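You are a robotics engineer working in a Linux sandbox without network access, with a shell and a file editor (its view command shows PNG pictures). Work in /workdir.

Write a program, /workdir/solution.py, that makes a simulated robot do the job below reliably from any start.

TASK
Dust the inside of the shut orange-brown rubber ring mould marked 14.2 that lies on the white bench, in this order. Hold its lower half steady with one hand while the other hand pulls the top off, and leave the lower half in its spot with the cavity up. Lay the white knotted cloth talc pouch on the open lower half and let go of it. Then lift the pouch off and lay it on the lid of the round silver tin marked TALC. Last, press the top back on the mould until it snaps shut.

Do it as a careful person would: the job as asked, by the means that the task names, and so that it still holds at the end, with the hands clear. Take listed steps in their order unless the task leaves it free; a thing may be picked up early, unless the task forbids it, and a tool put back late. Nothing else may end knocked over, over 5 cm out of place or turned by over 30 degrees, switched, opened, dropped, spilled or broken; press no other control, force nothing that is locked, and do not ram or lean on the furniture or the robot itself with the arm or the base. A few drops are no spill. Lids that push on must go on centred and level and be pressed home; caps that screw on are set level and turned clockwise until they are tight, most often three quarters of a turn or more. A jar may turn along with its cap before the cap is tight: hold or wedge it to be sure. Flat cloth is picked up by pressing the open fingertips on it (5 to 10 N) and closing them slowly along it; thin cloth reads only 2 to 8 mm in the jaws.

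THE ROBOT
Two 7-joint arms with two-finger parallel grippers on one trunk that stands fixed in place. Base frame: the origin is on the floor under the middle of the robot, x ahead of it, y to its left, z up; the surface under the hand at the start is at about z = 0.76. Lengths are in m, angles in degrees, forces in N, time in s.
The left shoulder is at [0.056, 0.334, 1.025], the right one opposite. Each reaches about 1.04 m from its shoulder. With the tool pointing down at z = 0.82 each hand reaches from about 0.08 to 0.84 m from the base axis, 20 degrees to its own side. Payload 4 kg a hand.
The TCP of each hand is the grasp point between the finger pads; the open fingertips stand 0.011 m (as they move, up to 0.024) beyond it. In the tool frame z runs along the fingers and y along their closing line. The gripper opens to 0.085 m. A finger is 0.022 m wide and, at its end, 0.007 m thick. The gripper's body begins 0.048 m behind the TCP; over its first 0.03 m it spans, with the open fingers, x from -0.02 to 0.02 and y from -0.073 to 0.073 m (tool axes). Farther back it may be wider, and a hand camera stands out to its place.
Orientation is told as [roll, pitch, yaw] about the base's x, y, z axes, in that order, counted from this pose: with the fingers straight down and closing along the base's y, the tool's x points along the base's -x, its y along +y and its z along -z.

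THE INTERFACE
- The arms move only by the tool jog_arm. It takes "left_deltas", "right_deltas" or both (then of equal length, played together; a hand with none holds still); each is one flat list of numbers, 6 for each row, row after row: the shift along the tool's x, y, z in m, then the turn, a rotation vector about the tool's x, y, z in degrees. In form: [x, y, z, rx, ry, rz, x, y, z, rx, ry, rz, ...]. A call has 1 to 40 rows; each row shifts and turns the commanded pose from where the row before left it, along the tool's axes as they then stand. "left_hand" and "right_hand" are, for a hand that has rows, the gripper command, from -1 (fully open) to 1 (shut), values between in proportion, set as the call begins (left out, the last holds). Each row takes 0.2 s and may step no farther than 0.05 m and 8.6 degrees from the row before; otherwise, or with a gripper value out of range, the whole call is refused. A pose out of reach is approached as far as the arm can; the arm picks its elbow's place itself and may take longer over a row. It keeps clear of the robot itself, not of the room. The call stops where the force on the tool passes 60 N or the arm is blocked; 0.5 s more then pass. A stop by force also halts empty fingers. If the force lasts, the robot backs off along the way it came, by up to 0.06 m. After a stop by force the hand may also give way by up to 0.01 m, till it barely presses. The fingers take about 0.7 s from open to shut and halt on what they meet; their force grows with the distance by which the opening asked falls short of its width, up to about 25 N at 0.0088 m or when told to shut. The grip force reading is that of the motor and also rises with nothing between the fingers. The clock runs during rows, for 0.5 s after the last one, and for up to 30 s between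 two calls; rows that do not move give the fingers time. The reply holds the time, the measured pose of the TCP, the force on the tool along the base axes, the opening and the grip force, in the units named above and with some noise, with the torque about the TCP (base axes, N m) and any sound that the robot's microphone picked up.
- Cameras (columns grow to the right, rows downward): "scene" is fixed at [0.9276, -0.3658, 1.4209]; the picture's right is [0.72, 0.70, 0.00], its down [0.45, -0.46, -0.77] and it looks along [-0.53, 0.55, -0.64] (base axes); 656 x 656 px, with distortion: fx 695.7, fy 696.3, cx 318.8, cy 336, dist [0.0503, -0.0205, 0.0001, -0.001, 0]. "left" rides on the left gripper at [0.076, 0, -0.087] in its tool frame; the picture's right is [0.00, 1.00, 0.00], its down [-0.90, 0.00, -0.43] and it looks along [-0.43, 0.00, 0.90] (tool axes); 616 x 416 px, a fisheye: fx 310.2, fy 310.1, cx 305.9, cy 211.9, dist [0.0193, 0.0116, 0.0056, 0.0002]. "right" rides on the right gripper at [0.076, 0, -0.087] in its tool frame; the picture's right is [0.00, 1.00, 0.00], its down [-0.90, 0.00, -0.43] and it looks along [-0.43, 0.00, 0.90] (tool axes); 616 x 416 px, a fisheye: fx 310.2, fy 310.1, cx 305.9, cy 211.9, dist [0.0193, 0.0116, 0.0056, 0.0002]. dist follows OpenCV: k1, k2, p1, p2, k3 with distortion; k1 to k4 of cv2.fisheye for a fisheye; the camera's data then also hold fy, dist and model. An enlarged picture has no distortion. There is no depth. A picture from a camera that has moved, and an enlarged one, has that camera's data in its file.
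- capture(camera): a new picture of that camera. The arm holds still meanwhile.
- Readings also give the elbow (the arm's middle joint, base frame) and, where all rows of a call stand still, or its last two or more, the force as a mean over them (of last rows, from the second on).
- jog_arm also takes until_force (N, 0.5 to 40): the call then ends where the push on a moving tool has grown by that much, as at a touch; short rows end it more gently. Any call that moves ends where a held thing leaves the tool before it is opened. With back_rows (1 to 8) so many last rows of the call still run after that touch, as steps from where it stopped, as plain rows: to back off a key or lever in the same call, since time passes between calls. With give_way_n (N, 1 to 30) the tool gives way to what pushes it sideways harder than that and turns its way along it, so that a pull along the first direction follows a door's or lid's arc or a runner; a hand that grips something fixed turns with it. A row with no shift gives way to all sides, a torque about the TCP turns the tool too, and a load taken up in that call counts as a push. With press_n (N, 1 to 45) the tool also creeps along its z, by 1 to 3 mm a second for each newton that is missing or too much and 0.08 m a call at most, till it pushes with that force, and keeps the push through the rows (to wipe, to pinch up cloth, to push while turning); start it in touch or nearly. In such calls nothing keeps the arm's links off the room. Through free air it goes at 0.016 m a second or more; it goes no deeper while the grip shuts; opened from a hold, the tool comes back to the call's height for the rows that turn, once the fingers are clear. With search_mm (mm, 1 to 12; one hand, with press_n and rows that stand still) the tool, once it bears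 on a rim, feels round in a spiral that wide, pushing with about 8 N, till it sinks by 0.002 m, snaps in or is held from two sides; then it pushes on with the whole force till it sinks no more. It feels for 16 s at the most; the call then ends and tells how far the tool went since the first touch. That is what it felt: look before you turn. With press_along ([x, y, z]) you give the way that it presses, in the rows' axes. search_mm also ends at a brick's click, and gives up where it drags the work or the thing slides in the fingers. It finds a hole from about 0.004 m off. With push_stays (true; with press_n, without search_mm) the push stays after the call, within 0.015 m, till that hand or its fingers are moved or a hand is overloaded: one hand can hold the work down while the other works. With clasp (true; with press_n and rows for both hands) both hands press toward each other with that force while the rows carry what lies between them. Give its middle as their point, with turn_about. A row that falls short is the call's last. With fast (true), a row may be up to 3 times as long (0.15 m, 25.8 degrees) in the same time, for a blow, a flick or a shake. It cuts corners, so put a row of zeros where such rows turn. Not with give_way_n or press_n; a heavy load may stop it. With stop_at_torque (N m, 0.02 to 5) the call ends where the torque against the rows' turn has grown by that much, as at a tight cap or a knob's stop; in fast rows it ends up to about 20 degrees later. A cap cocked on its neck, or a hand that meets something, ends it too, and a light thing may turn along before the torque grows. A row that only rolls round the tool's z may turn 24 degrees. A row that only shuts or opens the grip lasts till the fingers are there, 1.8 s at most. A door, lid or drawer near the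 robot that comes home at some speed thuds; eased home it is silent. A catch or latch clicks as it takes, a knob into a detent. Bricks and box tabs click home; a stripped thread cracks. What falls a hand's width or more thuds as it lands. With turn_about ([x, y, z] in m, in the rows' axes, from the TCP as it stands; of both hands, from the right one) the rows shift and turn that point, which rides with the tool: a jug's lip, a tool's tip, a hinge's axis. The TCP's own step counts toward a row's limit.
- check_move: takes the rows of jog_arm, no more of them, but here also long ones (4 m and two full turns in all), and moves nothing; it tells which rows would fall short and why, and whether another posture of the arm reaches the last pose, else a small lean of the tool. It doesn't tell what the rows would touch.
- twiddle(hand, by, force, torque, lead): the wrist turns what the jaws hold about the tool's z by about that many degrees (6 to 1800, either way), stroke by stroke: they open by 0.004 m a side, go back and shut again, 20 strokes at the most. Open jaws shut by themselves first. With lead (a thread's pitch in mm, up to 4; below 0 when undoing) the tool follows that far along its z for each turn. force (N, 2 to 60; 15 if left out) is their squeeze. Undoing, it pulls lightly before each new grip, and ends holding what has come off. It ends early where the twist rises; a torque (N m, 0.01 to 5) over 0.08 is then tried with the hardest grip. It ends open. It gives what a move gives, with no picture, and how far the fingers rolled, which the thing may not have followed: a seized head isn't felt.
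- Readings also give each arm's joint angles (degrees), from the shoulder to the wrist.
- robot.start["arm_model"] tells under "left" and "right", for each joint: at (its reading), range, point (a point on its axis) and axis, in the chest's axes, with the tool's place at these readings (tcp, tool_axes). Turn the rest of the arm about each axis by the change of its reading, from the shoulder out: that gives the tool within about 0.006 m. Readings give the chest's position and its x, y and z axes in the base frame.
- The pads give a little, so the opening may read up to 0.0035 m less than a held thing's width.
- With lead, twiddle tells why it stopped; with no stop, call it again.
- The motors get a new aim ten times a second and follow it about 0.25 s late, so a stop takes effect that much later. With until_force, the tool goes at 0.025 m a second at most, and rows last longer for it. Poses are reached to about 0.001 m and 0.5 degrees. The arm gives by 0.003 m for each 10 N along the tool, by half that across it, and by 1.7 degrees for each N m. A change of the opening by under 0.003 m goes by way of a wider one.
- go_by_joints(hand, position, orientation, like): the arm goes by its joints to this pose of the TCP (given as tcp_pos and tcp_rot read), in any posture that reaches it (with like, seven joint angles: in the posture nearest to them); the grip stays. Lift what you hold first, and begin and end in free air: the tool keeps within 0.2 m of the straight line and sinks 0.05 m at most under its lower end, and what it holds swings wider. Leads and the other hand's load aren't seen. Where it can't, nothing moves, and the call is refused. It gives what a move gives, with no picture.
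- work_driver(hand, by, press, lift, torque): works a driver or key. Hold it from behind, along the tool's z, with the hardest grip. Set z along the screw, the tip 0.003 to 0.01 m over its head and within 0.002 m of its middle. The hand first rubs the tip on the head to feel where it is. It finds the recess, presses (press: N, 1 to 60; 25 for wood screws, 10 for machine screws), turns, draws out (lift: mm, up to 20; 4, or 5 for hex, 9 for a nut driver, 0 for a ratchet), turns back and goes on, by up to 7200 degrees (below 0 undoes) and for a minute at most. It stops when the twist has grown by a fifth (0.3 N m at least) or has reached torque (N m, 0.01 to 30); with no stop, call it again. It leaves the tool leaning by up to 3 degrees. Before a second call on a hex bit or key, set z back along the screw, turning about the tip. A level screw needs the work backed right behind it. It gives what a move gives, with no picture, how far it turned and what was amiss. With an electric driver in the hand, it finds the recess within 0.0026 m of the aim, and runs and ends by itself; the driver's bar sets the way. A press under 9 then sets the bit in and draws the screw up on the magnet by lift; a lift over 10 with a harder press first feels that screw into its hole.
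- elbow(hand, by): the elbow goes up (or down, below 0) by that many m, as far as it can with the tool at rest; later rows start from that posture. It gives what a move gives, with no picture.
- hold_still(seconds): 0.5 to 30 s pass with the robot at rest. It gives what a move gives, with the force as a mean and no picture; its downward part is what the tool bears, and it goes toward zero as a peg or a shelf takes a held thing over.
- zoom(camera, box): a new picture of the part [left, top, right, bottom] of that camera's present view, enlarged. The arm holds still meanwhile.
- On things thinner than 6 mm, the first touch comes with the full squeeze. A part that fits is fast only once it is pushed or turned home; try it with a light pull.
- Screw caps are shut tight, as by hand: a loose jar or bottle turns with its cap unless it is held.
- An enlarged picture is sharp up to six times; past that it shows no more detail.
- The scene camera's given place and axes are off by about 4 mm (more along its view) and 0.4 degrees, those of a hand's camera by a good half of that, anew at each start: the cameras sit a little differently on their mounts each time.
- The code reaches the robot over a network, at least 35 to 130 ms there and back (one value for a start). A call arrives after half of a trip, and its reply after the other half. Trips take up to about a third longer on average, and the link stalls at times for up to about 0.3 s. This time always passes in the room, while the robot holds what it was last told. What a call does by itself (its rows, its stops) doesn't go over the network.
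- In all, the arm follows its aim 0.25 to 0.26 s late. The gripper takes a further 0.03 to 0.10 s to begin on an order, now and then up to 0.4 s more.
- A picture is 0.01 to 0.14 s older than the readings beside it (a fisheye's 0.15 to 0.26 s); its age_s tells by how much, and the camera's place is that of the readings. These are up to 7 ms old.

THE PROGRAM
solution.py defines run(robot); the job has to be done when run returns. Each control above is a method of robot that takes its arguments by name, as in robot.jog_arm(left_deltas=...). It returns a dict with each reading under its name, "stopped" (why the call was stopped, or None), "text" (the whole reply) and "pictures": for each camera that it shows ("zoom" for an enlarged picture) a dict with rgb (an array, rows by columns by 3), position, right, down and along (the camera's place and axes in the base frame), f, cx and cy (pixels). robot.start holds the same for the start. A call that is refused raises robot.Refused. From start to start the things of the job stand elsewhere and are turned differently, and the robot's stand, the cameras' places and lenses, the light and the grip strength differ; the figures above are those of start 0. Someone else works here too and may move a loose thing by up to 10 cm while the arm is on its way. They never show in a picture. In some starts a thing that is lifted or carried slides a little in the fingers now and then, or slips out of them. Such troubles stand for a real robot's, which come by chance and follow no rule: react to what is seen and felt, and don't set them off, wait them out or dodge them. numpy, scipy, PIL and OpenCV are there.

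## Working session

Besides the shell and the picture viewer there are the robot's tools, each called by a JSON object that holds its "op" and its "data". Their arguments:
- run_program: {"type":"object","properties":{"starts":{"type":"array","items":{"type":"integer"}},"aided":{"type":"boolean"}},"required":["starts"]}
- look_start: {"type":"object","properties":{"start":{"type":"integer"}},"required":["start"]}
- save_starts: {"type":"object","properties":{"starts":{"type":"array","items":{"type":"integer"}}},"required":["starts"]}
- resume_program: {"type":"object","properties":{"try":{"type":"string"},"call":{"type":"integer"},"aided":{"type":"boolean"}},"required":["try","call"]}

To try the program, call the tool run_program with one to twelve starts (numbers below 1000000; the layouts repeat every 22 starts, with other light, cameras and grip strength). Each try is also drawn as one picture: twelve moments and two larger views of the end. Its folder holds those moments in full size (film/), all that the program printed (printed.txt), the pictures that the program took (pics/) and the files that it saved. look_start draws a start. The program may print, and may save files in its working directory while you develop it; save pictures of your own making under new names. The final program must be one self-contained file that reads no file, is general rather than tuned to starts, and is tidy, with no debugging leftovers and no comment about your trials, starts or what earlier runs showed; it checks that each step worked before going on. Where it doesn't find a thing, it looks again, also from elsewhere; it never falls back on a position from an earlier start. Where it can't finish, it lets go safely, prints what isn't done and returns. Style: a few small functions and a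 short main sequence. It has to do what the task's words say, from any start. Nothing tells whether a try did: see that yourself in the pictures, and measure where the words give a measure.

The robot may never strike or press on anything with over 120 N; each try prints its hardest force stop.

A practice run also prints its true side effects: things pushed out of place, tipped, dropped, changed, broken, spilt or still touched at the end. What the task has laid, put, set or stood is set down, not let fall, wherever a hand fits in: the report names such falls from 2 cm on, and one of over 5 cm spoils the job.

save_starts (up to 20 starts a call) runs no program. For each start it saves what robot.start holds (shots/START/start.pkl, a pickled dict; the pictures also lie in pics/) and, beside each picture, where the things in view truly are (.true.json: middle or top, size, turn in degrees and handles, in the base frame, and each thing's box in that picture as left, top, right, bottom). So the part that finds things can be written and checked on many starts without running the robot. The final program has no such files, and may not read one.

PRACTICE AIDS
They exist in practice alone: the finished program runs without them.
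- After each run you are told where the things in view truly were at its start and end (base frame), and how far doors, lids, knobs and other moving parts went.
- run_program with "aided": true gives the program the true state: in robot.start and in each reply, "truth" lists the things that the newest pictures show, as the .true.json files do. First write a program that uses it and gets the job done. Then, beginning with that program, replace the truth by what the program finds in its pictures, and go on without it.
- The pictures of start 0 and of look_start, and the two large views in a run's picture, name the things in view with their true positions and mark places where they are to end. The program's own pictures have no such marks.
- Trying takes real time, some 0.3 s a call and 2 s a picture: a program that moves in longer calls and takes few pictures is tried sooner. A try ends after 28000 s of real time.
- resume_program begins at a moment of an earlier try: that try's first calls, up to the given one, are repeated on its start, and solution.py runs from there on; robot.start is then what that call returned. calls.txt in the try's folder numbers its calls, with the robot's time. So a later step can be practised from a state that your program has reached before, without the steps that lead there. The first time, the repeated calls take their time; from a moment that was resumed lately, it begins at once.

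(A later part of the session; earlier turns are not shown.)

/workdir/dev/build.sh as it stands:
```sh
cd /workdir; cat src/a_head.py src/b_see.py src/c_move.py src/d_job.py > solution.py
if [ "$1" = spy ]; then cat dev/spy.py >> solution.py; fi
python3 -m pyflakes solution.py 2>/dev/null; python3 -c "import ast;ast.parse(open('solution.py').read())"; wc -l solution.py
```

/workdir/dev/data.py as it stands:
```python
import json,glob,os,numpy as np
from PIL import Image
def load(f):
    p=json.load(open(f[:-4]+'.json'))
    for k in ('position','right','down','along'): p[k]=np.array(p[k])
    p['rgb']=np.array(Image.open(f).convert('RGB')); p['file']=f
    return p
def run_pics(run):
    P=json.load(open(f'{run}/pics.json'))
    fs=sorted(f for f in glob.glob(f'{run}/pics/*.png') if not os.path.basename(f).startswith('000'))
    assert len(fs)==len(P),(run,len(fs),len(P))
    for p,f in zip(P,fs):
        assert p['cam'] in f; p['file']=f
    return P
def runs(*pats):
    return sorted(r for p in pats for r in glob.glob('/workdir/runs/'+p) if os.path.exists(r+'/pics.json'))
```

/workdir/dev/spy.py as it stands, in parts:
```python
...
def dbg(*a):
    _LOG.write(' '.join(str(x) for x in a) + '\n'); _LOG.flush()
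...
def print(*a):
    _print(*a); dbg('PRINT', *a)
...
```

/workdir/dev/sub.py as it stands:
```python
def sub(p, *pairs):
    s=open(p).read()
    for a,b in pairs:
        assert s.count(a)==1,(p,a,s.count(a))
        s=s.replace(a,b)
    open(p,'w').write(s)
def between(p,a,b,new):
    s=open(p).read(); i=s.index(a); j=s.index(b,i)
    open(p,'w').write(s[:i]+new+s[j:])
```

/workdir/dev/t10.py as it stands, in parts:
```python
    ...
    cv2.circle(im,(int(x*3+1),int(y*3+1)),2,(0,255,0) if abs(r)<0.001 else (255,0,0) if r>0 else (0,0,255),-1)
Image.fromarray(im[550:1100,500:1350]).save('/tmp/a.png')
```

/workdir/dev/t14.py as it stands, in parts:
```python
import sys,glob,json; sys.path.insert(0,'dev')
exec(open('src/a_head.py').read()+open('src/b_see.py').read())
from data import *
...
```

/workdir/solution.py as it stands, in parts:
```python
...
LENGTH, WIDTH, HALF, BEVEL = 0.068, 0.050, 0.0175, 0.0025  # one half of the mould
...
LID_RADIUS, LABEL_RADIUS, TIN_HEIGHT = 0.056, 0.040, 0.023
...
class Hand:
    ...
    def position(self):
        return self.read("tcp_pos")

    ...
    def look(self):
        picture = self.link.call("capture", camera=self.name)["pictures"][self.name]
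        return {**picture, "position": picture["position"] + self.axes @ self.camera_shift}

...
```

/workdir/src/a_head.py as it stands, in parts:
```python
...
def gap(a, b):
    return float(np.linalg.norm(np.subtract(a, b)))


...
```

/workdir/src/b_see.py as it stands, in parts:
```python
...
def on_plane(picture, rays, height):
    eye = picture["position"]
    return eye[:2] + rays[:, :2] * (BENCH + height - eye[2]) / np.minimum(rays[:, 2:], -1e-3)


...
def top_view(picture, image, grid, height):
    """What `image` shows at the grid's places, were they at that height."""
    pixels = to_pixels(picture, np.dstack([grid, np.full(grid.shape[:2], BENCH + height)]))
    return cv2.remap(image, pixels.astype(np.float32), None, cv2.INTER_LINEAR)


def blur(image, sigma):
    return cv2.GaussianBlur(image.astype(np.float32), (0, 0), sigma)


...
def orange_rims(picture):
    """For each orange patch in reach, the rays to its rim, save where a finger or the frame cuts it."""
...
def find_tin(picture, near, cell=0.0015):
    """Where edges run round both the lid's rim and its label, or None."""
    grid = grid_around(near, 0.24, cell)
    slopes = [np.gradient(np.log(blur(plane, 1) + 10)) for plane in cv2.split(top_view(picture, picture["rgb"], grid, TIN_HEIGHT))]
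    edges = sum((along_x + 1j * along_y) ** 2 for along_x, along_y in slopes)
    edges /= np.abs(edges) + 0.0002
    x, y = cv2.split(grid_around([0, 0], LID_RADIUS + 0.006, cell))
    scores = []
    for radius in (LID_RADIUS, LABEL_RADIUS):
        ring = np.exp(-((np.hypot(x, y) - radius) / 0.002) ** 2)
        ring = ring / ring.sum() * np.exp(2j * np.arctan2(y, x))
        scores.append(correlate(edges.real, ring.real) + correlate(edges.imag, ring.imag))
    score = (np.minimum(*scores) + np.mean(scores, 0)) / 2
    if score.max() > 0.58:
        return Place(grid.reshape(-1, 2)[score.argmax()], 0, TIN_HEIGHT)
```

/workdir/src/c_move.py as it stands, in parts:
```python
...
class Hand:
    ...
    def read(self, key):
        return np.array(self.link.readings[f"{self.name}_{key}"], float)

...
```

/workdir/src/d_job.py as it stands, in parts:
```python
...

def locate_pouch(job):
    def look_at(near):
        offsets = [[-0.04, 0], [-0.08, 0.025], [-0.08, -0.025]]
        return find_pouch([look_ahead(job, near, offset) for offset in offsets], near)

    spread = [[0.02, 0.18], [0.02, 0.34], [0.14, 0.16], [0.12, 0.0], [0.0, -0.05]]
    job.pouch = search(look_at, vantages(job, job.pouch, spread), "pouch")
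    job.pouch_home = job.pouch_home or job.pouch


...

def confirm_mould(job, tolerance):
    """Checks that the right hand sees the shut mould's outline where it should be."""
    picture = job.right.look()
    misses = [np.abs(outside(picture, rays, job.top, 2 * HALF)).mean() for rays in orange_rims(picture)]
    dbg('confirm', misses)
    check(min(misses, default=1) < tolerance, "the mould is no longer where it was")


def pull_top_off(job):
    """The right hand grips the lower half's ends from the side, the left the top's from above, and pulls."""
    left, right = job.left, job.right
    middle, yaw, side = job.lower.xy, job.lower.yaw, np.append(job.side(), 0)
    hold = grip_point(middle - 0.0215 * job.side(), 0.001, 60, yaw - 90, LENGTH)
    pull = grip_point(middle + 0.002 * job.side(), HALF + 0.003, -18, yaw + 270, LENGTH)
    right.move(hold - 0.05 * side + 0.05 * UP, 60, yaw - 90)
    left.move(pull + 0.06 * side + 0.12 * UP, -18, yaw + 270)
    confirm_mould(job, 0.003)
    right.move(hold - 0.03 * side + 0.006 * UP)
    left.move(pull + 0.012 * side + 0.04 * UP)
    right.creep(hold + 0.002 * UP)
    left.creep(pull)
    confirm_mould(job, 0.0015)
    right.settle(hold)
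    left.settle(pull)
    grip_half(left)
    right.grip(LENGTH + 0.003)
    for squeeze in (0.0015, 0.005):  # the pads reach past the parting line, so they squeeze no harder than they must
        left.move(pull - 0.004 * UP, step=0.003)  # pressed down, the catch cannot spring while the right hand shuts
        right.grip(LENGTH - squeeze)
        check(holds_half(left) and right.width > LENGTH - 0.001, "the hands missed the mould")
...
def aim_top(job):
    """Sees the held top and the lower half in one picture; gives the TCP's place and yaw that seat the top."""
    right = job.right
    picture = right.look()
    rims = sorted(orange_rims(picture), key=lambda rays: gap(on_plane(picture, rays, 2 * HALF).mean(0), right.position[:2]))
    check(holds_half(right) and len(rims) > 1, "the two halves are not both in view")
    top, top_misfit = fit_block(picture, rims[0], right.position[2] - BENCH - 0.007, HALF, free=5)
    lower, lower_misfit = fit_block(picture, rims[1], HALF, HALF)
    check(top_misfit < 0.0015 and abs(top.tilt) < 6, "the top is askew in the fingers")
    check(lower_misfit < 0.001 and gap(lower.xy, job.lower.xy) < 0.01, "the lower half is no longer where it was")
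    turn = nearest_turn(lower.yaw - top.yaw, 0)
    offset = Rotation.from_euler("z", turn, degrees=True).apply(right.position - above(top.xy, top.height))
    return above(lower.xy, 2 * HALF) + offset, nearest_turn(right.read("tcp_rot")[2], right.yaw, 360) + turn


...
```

```bash
cd /workdir && grep -h confirm runs/034*/log.txt | grep -v look; cat > dev/t15.py <<'X'
import sys; sys.path.insert(0,'dev')
exec(open('src/a_head.py').read()+open('src/b_see.py').read().replace("    score = (np.minimum(*scores) + np.mean(scores, 0)) / 2\n","    return grid,scores\n"))
from data import *
for r in runs('021*','026*','034*'):
    P=[p for p in run_pics(r) if p['cam']=='left' and 'locate_pouch' in p['why']][-3:]
    T=P[-1]['truth']; tin=np.array(T['tin']['centre'][:2]); s=r[-13:]+' off %.0f'%(1000*gap(tin,T['pouch']['centre'][:2]))
    for p in P:
        pic=load(p['file']); grid,(rim,label)=find_tin(pic,tin)
        d=np.linalg.norm(grid-tin,axis=2)
        s+=' | rim %.2f other %.2f lab %.2f %.2f'%(rim[d<0.006].max(),rim[(d>0.012)&(d<0.12)].max(),label[d<0.006].max(),label[(d>0.012)&(d<0.12)].max())
    print(s)
Image.fromarray(pic['rgb']).save('/tmp/a.png')
X
python3 dev/t15.py
```

```text
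confirm [np.float64(0.02602168189424588)]
confirm [np.float64(0.0004108710962792183)]
confirm [np.float64(0.00039411368253004596)]
confirm [np.float64(0.025616517178406965)]
confirm [np.float64(0.0006113021800417197)]
confirm [np.float64(0.0008862788682351067)]
confirm [np.float64(0.02517702445544624)]
confirm [np.float64(0.00033863791129309624)]
confirm [np.float64(0.0005693803272108099)]
/021_start104 off 5 | rim 0.30 other 0.42 lab 0.23 0.38 | rim 0.32 other 0.47 lab 0.17 0.51 | rim 0.26 other 0.49 lab 0.17 0.46
s/021_start19 off 5 | rim 0.37 other 0.41 lab 0.40 0.41 | rim 0.33 other 0.47 lab 0.31 0.54 | rim 0.23 other 0.51 lab 0.31 0.44
/021_start210 off 6 | rim 0.34 other 0.45 lab 0.40 0.39 | rim 0.33 other 0.43 lab 0.29 0.50 | rim 0.28 other 0.48 lab 0.18 0.46
/021_start321 off 3 | rim 0.30 other 0.43 lab 0.39 0.44 | rim 0.31 other 0.47 lab 0.23 0.54 | rim 0.26 other 0.51 lab 0.08 0.44
/021_start430 off 1 | rim 0.28 other 0.42 lab 0.30 0.42 | rim 0.31 other 0.48 lab 0.14 0.52 | rim 0.25 other 0.51 lab 0.15 0.46
/021_start545 off 2 | rim 0.29 other 0.45 lab 0.34 0.42 | rim 0.29 other 0.45 lab 0.27 0.48 | rim 0.27 other 0.49 lab 0.12 0.43
026_start1001 off 4 | rim 0.31 other 0.44 lab 0.23 0.41 | rim 0.33 other 0.47 lab 0.17 0.48 | rim 0.25 other 0.53 lab 0.12 0.44
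026_start1002 off 3 | rim 0.31 other 0.42 lab 0.25 0.39 | rim 0.27 other 0.47 lab 0.17 0.53 | rim 0.28 other 0.50 lab 0.21 0.45
026_start1003 off 13 | rim 0.38 other 0.51 lab 0.43 0.41 | rim 0.37 other 0.49 lab 0.41 0.47 | rim 0.31 other 0.60 lab 0.38 0.44
026_start1004 off 17 | rim 0.38 other 0.52 lab 0.33 0.38 | rim 0.45 other 0.48 lab 0.31 0.47 | rim 0.38 other 0.61 lab 0.28 0.41
026_start1005 off 12 | rim 0.41 other 0.52 lab 0.41 0.39 | rim 0.35 other 0.49 lab 0.36 0.48 | rim 0.29 other 0.59 lab 0.25 0.43
026_start1006 off 4 | rim 0.28 other 0.44 lab 0.24 0.39 | rim 0.30 other 0.46 lab 0.14 0.52 | rim 0.26 other 0.51 lab 0.16 0.44
026_start1007 off 1 | rim 0.28 other 0.43 lab 0.29 0.40 | rim 0.30 other 0.46 lab 0.18 0.49 | rim 0.28 other 0.51 lab 0.15 0.43
/026_start321 off 18 | rim 0.40 other 0.53 lab 0.44 0.37 | rim 0.42 other 0.52 lab 0.36 0.49 | rim 0.38 other 0.60 lab 0.27 0.43
034_start1002 off 38 | rim 0.39 other 0.50 lab 0.22 0.40 | rim 0.38 other 0.48 lab 0.23 0.50 | rim 0.46 other 0.35 lab 0.22 0.42
034_start1006 off 4 | rim 0.29 other 0.45 lab 0.20 0.42 | rim 0.31 other 0.48 lab 0.17 0.50 | rim 0.27 other 0.47 lab 0.17 0.43
s/034_start18 off 3 | rim 0.30 other 0.44 lab 0.33 0.39 | rim 0.31 other 0.46 lab 0.19 0.50 | rim 0.21 other 0.47 lab 0.18 0.46
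```

View /tmp/a.png

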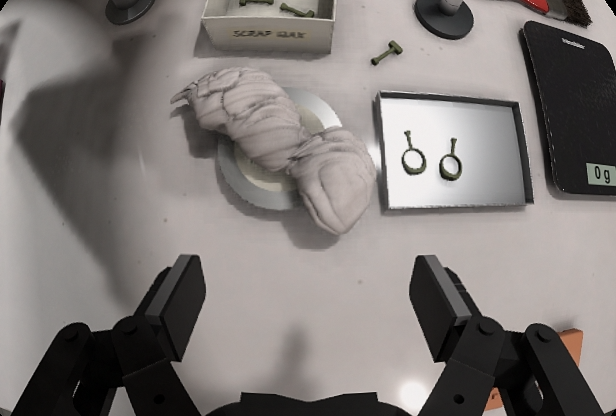

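```bash
cd /workdir && python3 - <<'X'
exec(open('dev/sub.py').read())
sub('src/d_job.py',("    dbg('confirm', misses)\n",""),("def confirm_mould(job, tolerance):","def confirm_mould(job):"),
("default=1) < tolerance","default=1) < 0.0025"),("confirm_mould(job, 0.003)","confirm_mould(job)"),("confirm_mould(job, 0.0015)","confirm_mould(job)"))
X
bash dev/build.sh; awk 'length>120{print FILENAME": "FNR": "length": "$0}' src/*.py
```

```text
786 solution.py
src/b_see.py: 217: 131:     slopes = [np.gradient(np.log(blur(plane, 1) + 10)) for plane in cv2.split(top_view(picture, picture["rgb"], grid, TIN_HEIGHT))]
src/d_job.py: 116: 122:     """Where across a thing the fingers get lowest, as near its middle as may be, and the height of what is under them."""
src/d_job.py: 225: 124:     rims = sorted(orange_rims(picture), key=lambda rays: gap(on_plane(picture, rays, 2 * HALF).mean(0), right.position[:2]))
```

```bash
cd /workdir && python3 - <<'X'
exec(open('dev/sub.py').read())
sub('src/b_see.py',("""    slopes = [np.gradient(np.log(blur(plane, 1) + 10)) for plane in cv2.split(top_view(picture, picture["rgb"], grid, TIN_HEIGHT))]
""","""    view = top_view(picture, picture["rgb"], grid, TIN_HEIGHT)
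    slopes = [np.gradient(np.log(blur(plane, 1) + 10)) for plane in cv2.split(view)]
"""))
sub('src/d_job.py',('"""Where across a thing the fingers get lowest, as near its middle as may be, and the height of what is under them."""',
'"""The spot nearest to a thing\'s middle where the fingers get lowest, and the height of what is under them."""'),
("""    picture = right.look()
    rims = sorted(orange_rims(picture), key=lambda rays: gap(on_plane(picture, rays, 2 * HALF).mean(0), right.position[:2]))
""","""    picture, hand_xy = right.look(), right.position[:2]
    rims = sorted(orange_rims(picture), key=lambda rays: gap(on_plane(picture, rays, 2 * HALF).mean(0), hand_xy))
"""))
X
bash dev/build.sh; cp solution.py dev/final_v1.py
```

```text
787 solution.py
```

{"op": "run_program", "data": {"starts": [2000,2001,2002,2003,2004,2005]}}

```text
start 2000: the program ran to its end; ended at 210 s after 143 calls; force stops 0; side effects: none; picture: runs/035_start2000/film.png
truly, at the start (base frame, m): ring mould middle [0.52, -0.1, 0.77], turned -90.0 degrees; talc pouch middle [0.519, 0.147, 0.778]; talc tin lid middle [0.745, 0.1, 0.778], turned -90.0 degrees; power switch middle [0.695, 0.372, 0.964], turned to 90.0 degrees (shut 0.0, open 90.0); emergency stop middle [0.705, 0.363, 1.057], slid to 0.0 (shut 0.0, open 0.007); mould top middle [0.52, -0.1, 0.786], turned -90.0 degrees; fan key middle [0.767, 0.431, 0.989], slid to -0.0 (shut 0.0, open 0.002); back key middle [0.786, 0.453, 0.989], slid to -0.0 (shut 0.0, open 0.002); time plus key middle [0.782, 0.457, 0.963], slid to -0.0 (shut 0.0, open 0.002); stop key middle [0.806, 0.475, 0.989], slid to -0.0 (shut 0.0, open 0.002); temp minus key middle [0.802, 0.479, 0.963], slid to -0.0 (shut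 0.0, open 0.002); second program key middle [0.798, 0.483, 0.936], slid to -0.0 (shut 0.0, open 0.002); talc tin middle [0.745, 0.1, 0.771], turned -90.0 degrees; start key middle [0.826, 0.497, 0.989], slid to -0.0 (shut 0.0, open 0.002); temp plus key middle [0.822, 0.501, 0.963], slid to -0.0 (shut 0.0, open 0.002); first program key middle [0.817, 0.505, 0.936], slid to -0.0 (shut 0.0, open 0.002)
truly, at the end (base frame, m): ring mould middle [0.523, -0.098, 0.77], turned -87.0 degrees; talc pouch middle [0.742, 0.098, 0.801]; talc tin lid middle [0.745, 0.1, 0.778], turned -90.0 degrees; mould top middle [0.523, -0.098, 0.786], turned -87.0 degrees; wax ring middle [0.741, -0.06, 0.767], turned -104.0 degrees; steel ring tray middle [0.75, -0.07, 0.768], turned -88.0 degrees; wax ring middle [0.746, -0.019, 0.767], turned -82.0 degrees; bench scale tare button middle [0.734, -0.325, 0.779], slid to -0.0 (shut 0.0, open 0.002); talc tin middle [0.745, 0.1, 0.771], turned -90.0 degrees; bench scale middle [0.82, -0.27, 0.769], turned -90.0 degrees; rubber stamp middle [0.74, -0.44, 0.796], turned -84.0 degrees; wax offcut middle [0.852, -0.003, 0.764], turned -50.0 degrees; ring size mandrel middle [0.92, -0.08, 0.837], turned -90.0 degrees
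truly, parts that move: power switch turns from 0 (shut) to 90 (open) degrees: 90 at the start, 90 to 90 on the way, 90 at the end; emergency stop slides from 0 (shut) to 7 (open) mm: 0 at the start, 0 to 0 on the way, 0 at the end; fan key slides from 0 (shut) to 2 (open) mm: -0 at the start, -0 to -0 on the way, -0 at the end; back key slides from 0 (shut) to 2 (open) mm: -0 at the start, -0 to -0 on the way, -0 at the end; time plus key slides from 0 (shut) to 2 (open) mm: -0 at the start, -0 to -0 on the way, -0 at the end; stop key slides from 0 (shut) to 2 (open) mm: -0 at the start, -0 to -0 on the way, -0 at the end; temp minus key slides from 0 (shut) to 2 (open) mm: -0 at the start, -0 to -0 on the way, -0 at the end; second program key slides from 0 (shut) to 2 (open) mm: -0 at the start, -0 to -0 on the way, -0 at the end
open_mould: the top did not come off
Done.

start 2001: the program ran to its end; ended at 187 s after 118 calls; force stops 0; side effects: none; picture: runs/035_start2001/film.png
truly, at the start (base frame, m): ring mould middle [0.52, -0.05, 0.77], turned -90.0 degrees; talc pouch middle [0.489, 0.157, 0.778]; talc tin lid middle [0.745, 0.15, 0.778], turned -90.0 degrees; mould top middle [0.52, -0.05, 0.786], turned -90.0 degrees; emergency stop middle [0.705, 0.413, 1.057], slid to 0.0 (shut 0.0, open 0.007); power switch middle [0.695, 0.422, 0.964], turned to 90.0 degrees (shut 0.0, open 90.0); heat key middle [0.747, 0.459, 0.989], slid to -0.0 (shut 0.0, open 0.002); bench scale tare button middle [0.734, -0.275, 0.779], slid to -0.0 (shut 0.0, open 0.002)
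truly, at the end (base frame, m): ring mould middle [0.519, -0.05, 0.77], turned -90.0 degrees; talc pouch middle [0.745, 0.148, 0.801]; talc tin lid middle [0.745, 0.15, 0.778], turned -90.0 degrees; mould top middle [0.519, -0.05, 0.786], turned -90.0 degrees; wax ring middle [0.741, -0.01, 0.767], turned -104.0 degrees; power switch middle [0.695, 0.422, 0.964], turned to 90.0 degrees (shut 0.0, open 90.0); steel ring tray middle [0.75, -0.02, 0.768], turned -88.0 degrees; wax ring middle [0.746, 0.031, 0.767], turned -82.0 degrees; bench scale tare button middle [0.734, -0.275, 0.779], slid to -0.0 (shut 0.0, open 0.002); emergency stop middle [0.705, 0.413, 1.057], slid to 0.0 (shut 0.0, open 0.007); talc tin middle [0.745, 0.15, 0.771], turned -90.0 degrees; bench scale middle [0.82, -0.22, 0.769], turned -90.0 degrees; rubber stamp middle [0.74, -0.39, 0.796], turned -84.0 degrees; wax offcut middle [0.852, 0.047, 0.764], turned -50.0 degrees; ring size mandrel middle [0.92, -0.03, 0.837], turned -90.0 degrees
truly, parts that move: emergency stop slides from 0 (shut) to 7 (open) mm: 0 at the start, 0 to 0 on the way, 0 at the end; power switch turns from 0 (shut) to 90 (open) degrees: 90 at the start, 90 to 90 on the way, 90 at the end; heat key slides from 0 (shut) to 2 (open) mm: -0 at the start, -0 to -0 on the way, -0 at the end; bench scale tare button slides from 0 (shut) to 2 (open) mm: -0 at the start, -0 to -0 on the way, -0 at the end; top unit drawer slides from 0 (shut) to 370 (open) mm: -0 at the start, -0 to -0 on the way, -0 at the end; second unit drawer slides from 0 (shut) to 370 (open) mm: 0 at the start, 0 to 0 on the way, 0 at the end
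Done.

start 2002: the program ran to its end; ended at 178 s after 119 calls; force stops 0; side effects: none; picture: runs/035_start2002/film.png
truly, at the start (base frame, m): ring mould middle [0.52, -0.05, 0.77], turned -90.0 degrees; talc pouch middle [0.505, 0.22, 0.778]; talc tin lid middle [0.745, 0.15, 0.778], turned -90.0 degrees; mould top middle [0.52, -0.05, 0.786], turned -90.0 degrees; emergency stop middle [0.705, 0.413, 1.057], slid to 0.0 (shut 0.0, open 0.007); power switch middle [0.695, 0.422, 0.964], turned to 90.0 degrees (shut 0.0, open 90.0); bench scale tare button middle [0.734, -0.275, 0.779], slid to -0.0 (shut 0.0, open 0.002); wax ring middle [0.741, -0.01, 0.767], turned -104.0 degrees; steel ring tray middle [0.75, -0.02, 0.768], turned -88.0 degrees; talc tin middle [0.745, 0.15, 0.771], turned -90.0 degrees; wax ring middle [0.746, 0.031, 0.767], turned -82.0 degrees; bench scale middle [0.82, -0.22, 0.769], turned -90.0 degrees; rubber stamp middle [0.74, -0.39, 0.796], turned -84.0 degrees
truly, at the end (base frame, m): ring mould middle [0.519, -0.05, 0.77], turned -90.0 degrees; talc pouch middle [0.742, 0.152, 0.801]; talc tin lid middle [0.745, 0.15, 0.778], turned -90.0 degrees; mould top middle [0.519, -0.05, 0.786], turned -90.0 degrees; wax ring middle [0.741, -0.01, 0.767], turned -104.0 degrees; steel ring tray middle [0.75, -0.02, 0.768], turned -88.0 degrees; wax ring middle [0.746, 0.031, 0.767], turned -82.0 degrees; bench scale tare button middle [0.734, -0.275, 0.779], slid to -0.0 (shut 0.0, open 0.002); emergency stop middle [0.705, 0.413, 1.057], slid to 0.0 (shut 0.0, open 0.007); talc tin middle [0.745, 0.15, 0.771], turned -90.0 degrees; bench scale middle [0.82, -0.22, 0.769], turned -90.0 degrees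; rubber stamp middle [0.74, -0.39, 0.796], turned -84.0 degrees; wax offcut middle [0.852, 0.047, 0.764], turned -50.0 degrees; ring size mandrel middle [0.92, -0.03, 0.837], turned -90.0 degrees
truly, parts that move: emergency stop slides from 0 (shut) to 7 (open) mm: 0 at the start, 0 to 0 on the way, 0 at the end; power switch turns from 0 (shut) to 90 (open) degrees: 90 at the start, 90 to 90 on the way, 90 at the end; bench scale tare button slides from 0 (shut) to 2 (open) mm: -0 at the start, -0 to -0 on the way, -0 at the end
open_mould: the left hand was stopped in row 5 (left hand): the held thing left the tool; the commanded pose is now the measured one
Done.

start 2003: the program ran to its end; ended at 186 s after 123 calls; force stops 0; side effects: none; picture: runs/035_start2003/film.png
truly, at the start (base frame, m): ring mould middle [0.57, -0.15, 0.77], turned -90.0 degrees; talc pouch middle [0.683, 0.23, 0.778]; talc tin lid middle [0.795, 0.05, 0.778], turned -90.0 degrees; mould top middle [0.57, -0.15, 0.786], turned -90.0 degrees; power switch middle [0.745, 0.322, 0.964], turned to 90.0 degrees (shut 0.0, open 90.0); zero key middle [0.793, 0.363, 0.963], slid to -0.0 (shut 0.0, open 0.002); heat key middle [0.797, 0.359, 0.989], slid to -0.0 (shut 0.0, open 0.002); time minus key middle [0.812, 0.385, 0.963], slid to -0.0 (shut 0.0, open 0.002); fan key middle [0.817, 0.381, 0.989], slid to -0.0 (shut 0.0, open 0.002); talc tin middle [0.795, 0.05, 0.771], turned -90.0 degrees; time plus key middle [0.832, 0.407, 0.963], slid to -0.0 (shut 0.0, open 0.002); third program key middle [0.828, 0.411, 0.936], slid to -0.0 (shut 0.0, open 0.002); back key middle [0.836, 0.403, 0.989], slid to -0.0 (shut 0.0, open 0.002); bench scale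 tare button middle [0.784, -0.375, 0.779], slid to -0.0 (shut 0.0, open 0.002); wax ring middle [0.791, -0.11, 0.767], turned -104.0 degrees; temp minus key middle [0.852, 0.429, 0.963], slid to -0.0 (shut 0.0, open 0.002)
truly, at the end (base frame, m): ring mould middle [0.569, -0.149, 0.77], turned -90.0 degrees; talc pouch middle [0.801, 0.061, 0.801]; talc tin lid middle [0.795, 0.05, 0.778], turned -90.0 degrees; mould top middle [0.569, -0.149, 0.786], turned -90.0 degrees; wax ring middle [0.791, -0.11, 0.767], turned -104.0 degrees; steel ring tray middle [0.8, -0.12, 0.768], turned -88.0 degrees; wax ring middle [0.796, -0.069, 0.767], turned -82.0 degrees; bench scale tare button middle [0.784, -0.375, 0.779], slid to -0.0 (shut 0.0, open 0.002); talc tin middle [0.795, 0.05, 0.771], turned -90.0 degrees; bench scale middle [0.87, -0.32, 0.769], turned -90.0 degrees; rubber stamp middle [0.79, -0.49, 0.796], turned -84.0 degrees; wax offcut middle [0.902, -0.053, 0.764], turned -50.0 degrees; ring size mandrel middle [0.97, -0.13, 0.837], turned -90.0 degrees
truly, parts that move: power switch turns from 0 (shut) to 90 (open) degrees: 90 at the start, 90 to 90 on the way, 90 at the end; zero key slides from 0 (shut) to 2 (open) mm: -0 at the start, -0 to -0 on the way, -0 at the end; heat key slides from 0 (shut) to 2 (open) mm: -0 at the start, -0 to -0 on the way, -0 at the end; time minus key slides from 0 (shut) to 2 (open) mm: -0 at the start, -0 to -0 on the way, -0 at the end; fan key slides from 0 (shut) to 2 (open) mm: -0 at the start, -0 to -0 on the way, -0 at the end; time plus key slides from 0 (shut) to 2 (open) mm: -0 at the start, -0 to -0 on the way, -0 at the end; third program key slides from 0 (shut) to 2 (open) mm: -0 at the start, -0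 to -0 on the way, -0 at the end; back key slides from 0 (shut) to 2 (open) mm: -0 at the start, -0 to -0 on the way, -0 at the end
Done.

start 2004: the program ran to its end; ended at 173 s after 116 calls; force stops 0; side effects: none; picture: runs/035_start2004/film.png
truly, at the start (base frame, m): ring mould middle [0.52, -0.05, 0.77], turned -90.0 degrees; talc pouch middle [0.566, 0.254, 0.778]; talc tin lid middle [0.745, 0.15, 0.778], turned -90.0 degrees; emergency stop middle [0.705, 0.413, 1.057], slid to 0.0 (shut 0.0, open 0.007); power switch middle [0.695, 0.422, 0.964], turned to 90.0 degrees (shut 0.0, open 90.0); mould top middle [0.52, -0.05, 0.786], turned -90.0 degrees; talc tin middle [0.745, 0.15, 0.771], turned -90.0 degrees; stop key middle [0.806, 0.525, 0.989], slid to -0.0 (shut 0.0, open 0.002); bench scale tare button middle [0.734, -0.275, 0.779], slid to -0.0 (shut 0.0, open 0.002); start key middle [0.826, 0.547, 0.989], slid to -0.0 (shut 0.0, open 0.002)
truly, at the end (base frame, m): ring mould middle [0.519, -0.049, 0.77], turned -90.0 degrees; talc pouch middle [0.751, 0.157, 0.801]; talc tin lid middle [0.745, 0.15, 0.778], turned -90.0 degrees; mould top middle [0.519, -0.049, 0.786], turned -90.0 degrees; wax ring middle [0.741, -0.01, 0.767], turned -104.0 degrees; steel ring tray middle [0.75, -0.02, 0.768], turned -88.0 degrees; wax ring middle [0.746, 0.031, 0.767], turned -82.0 degrees; bench scale tare button middle [0.734, -0.275, 0.779], slid to -0.0 (shut 0.0, open 0.002); emergency stop middle [0.705, 0.413, 1.057], slid to 0.0 (shut 0.0, open 0.007); talc tin middle [0.745, 0.15, 0.771], turned -90.0 degrees; bench scale middle [0.82, -0.22, 0.769], turned -90.0 degrees; rubber stamp middle [0.74, -0.39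, 0.796], turned -84.0 degrees; wax offcut middle [0.852, 0.047, 0.764], turned -50.0 degrees; ring size mandrel middle [0.92, -0.03, 0.837], turned -90.0 degrees; wax offcut middle [0.881, 0.179, 0.767], turned -80.0 degrees
truly, parts that move: emergency stop slides from 0 (shut) to 7 (open) mm: 0 at the start, 0 to 0 on the way, 0 at the end; power switch turns from 0 (shut) to 90 (open) degrees: 90 at the start, 90 to 90 on the way, 90 at the end; stop key slides from 0 (shut) to 2 (open) mm: -0 at the start, -0 to -0 on the way, -0 at the end; bench scale tare button slides from 0 (shut) to 2 (open) mm: -0 at the start, -0 to -0 on the way, -0 at the end; start key slides from 0 (shut) to 2 (open) mm: -0 at the start, -0 to -0 on the way, -0 at the end; top unit drawer slides from 0 (shut) to 370 (open) mm: -0 at the start, -0 to -0 on the way, -0 at the end; second unit drawer slides from 0 (shut) to 370 (open) mm: 0 at the start, 0 to 0 on the way, 0 at the end
open_mould: the left hand was stopped in row 5 (left hand): the held thing left the tool; the commanded pose is now the measured one
Done.

start 2005: the program ran to its end; ended at 187 s after 127 calls; force stops 0; side effects: none; picture: runs/035_start2005/film.png
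truly, at the start (base frame, m): ring mould middle [0.52, -0.05, 0.77], turned -90.0 degrees; talc pouch middle [0.511, 0.217, 0.778]; talc tin lid middle [0.745, 0.15, 0.778], turned -90.0 degrees; emergency stop middle [0.705, 0.413, 1.057], slid to 0.0 (shut 0.0, open 0.007); mould top middle [0.52, -0.05, 0.786], turned -90.0 degrees; power switch middle [0.695, 0.422, 0.964], turned to 90.0 degrees (shut 0.0, open 90.0); fan key middle [0.767, 0.481, 0.989], slid to -0.0 (shut 0.0, open 0.002); back key middle [0.786, 0.503, 0.989], slid to -0.0 (shut 0.0, open 0.002); time plus key middle [0.782, 0.507, 0.963], slid to -0.0 (shut 0.0, open 0.002); wax ring middle [0.741, -0.01, 0.767], turned -104.0 degrees; talc tin middle [0.745, 0.15, 0.771], turned -90.0 degrees; bench scale tare button middle [0.734, -0.275, 0.779], slid to -0.0 (shut 0.0, open 0.002); stop key middle [0.806, 0.525, 0.989], slid to -0.0 (shut 0.0, open 0.002); steel ring tray middle [0.75, -0.02, 0.768], turned -88.0 degrees; temp minus key middle [0.802, 0.529, 0.963], slid to -0.0 (shut 0.0, open 0.002); wax ring middle [0.746, 0.031, 0.767], turned -82.0 degrees
truly, at the end (base frame, m): ring mould middle [0.519, -0.048, 0.77], turned -90.0 degrees; talc pouch middle [0.745, 0.158, 0.801]; talc tin lid middle [0.745, 0.15, 0.778], turned -90.0 degrees; mould top middle [0.519, -0.048, 0.786], turned -89.0 degrees; wax ring middle [0.741, -0.01, 0.767], turned -104.0 degrees; steel ring tray middle [0.75, -0.02, 0.768], turned -88.0 degrees; wax ring middle [0.746, 0.031, 0.767], turned -82.0 degrees; emergency stop middle [0.705, 0.413, 1.057], slid to 0.0 (shut 0.0, open 0.007); bench scale tare button middle [0.734, -0.275, 0.779], slid to -0.0 (shut 0.0, open 0.002); talc tin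 middle [0.745, 0.15, 0.771], turned -90.0 degrees; bench scale middle [0.82, -0.22, 0.769], turned -90.0 degrees; rubber stamp middle [0.74, -0.39, 0.796], turned -84.0 degrees; wax offcut middle [0.852, 0.047, 0.764], turned -50.0 degrees; ring size mandrel middle [0.92, -0.03, 0.837], turned -90.0 degrees; wax offcut middle [0.881, 0.179, 0.767], turned -80.0 degrees
truly, parts that move: emergency stop slides from 0 (shut) to 7 (open) mm: 0 at the start, 0 to 0 on the way, 0 at the end; power switch turns from 0 (shut) to 90 (open) degrees: 90 at the start, 90 to 90 on the way, 90 at the end; fan key slides from 0 (shut) to 2 (open) mm: -0 at the start, -0 to -0 on the way, -0 at the end; back key slides from 0 (shut) to 2 (open) mm: -0 at the start, -0 to -0 on the way, -0 at the end; time plus key slides from 0 (shut) to 2 (open) mm: -0 at the start, -0 to -0 on the way, -0 at the end; bench scale tare button slides from 0 (shut) to 2 (open) mm: -0 at the start, -0 to -0 on the way, -0 at the end; stop key slides from 0 (shut) to 2 (open) mm: -0 at the start, -0 to -0 on the way, -0 at the end; temp minus key slides from 0 (shut) to 2 (open) mm: -0 at the start, -0 to -0 on the way, -0 at the end
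Done.
```

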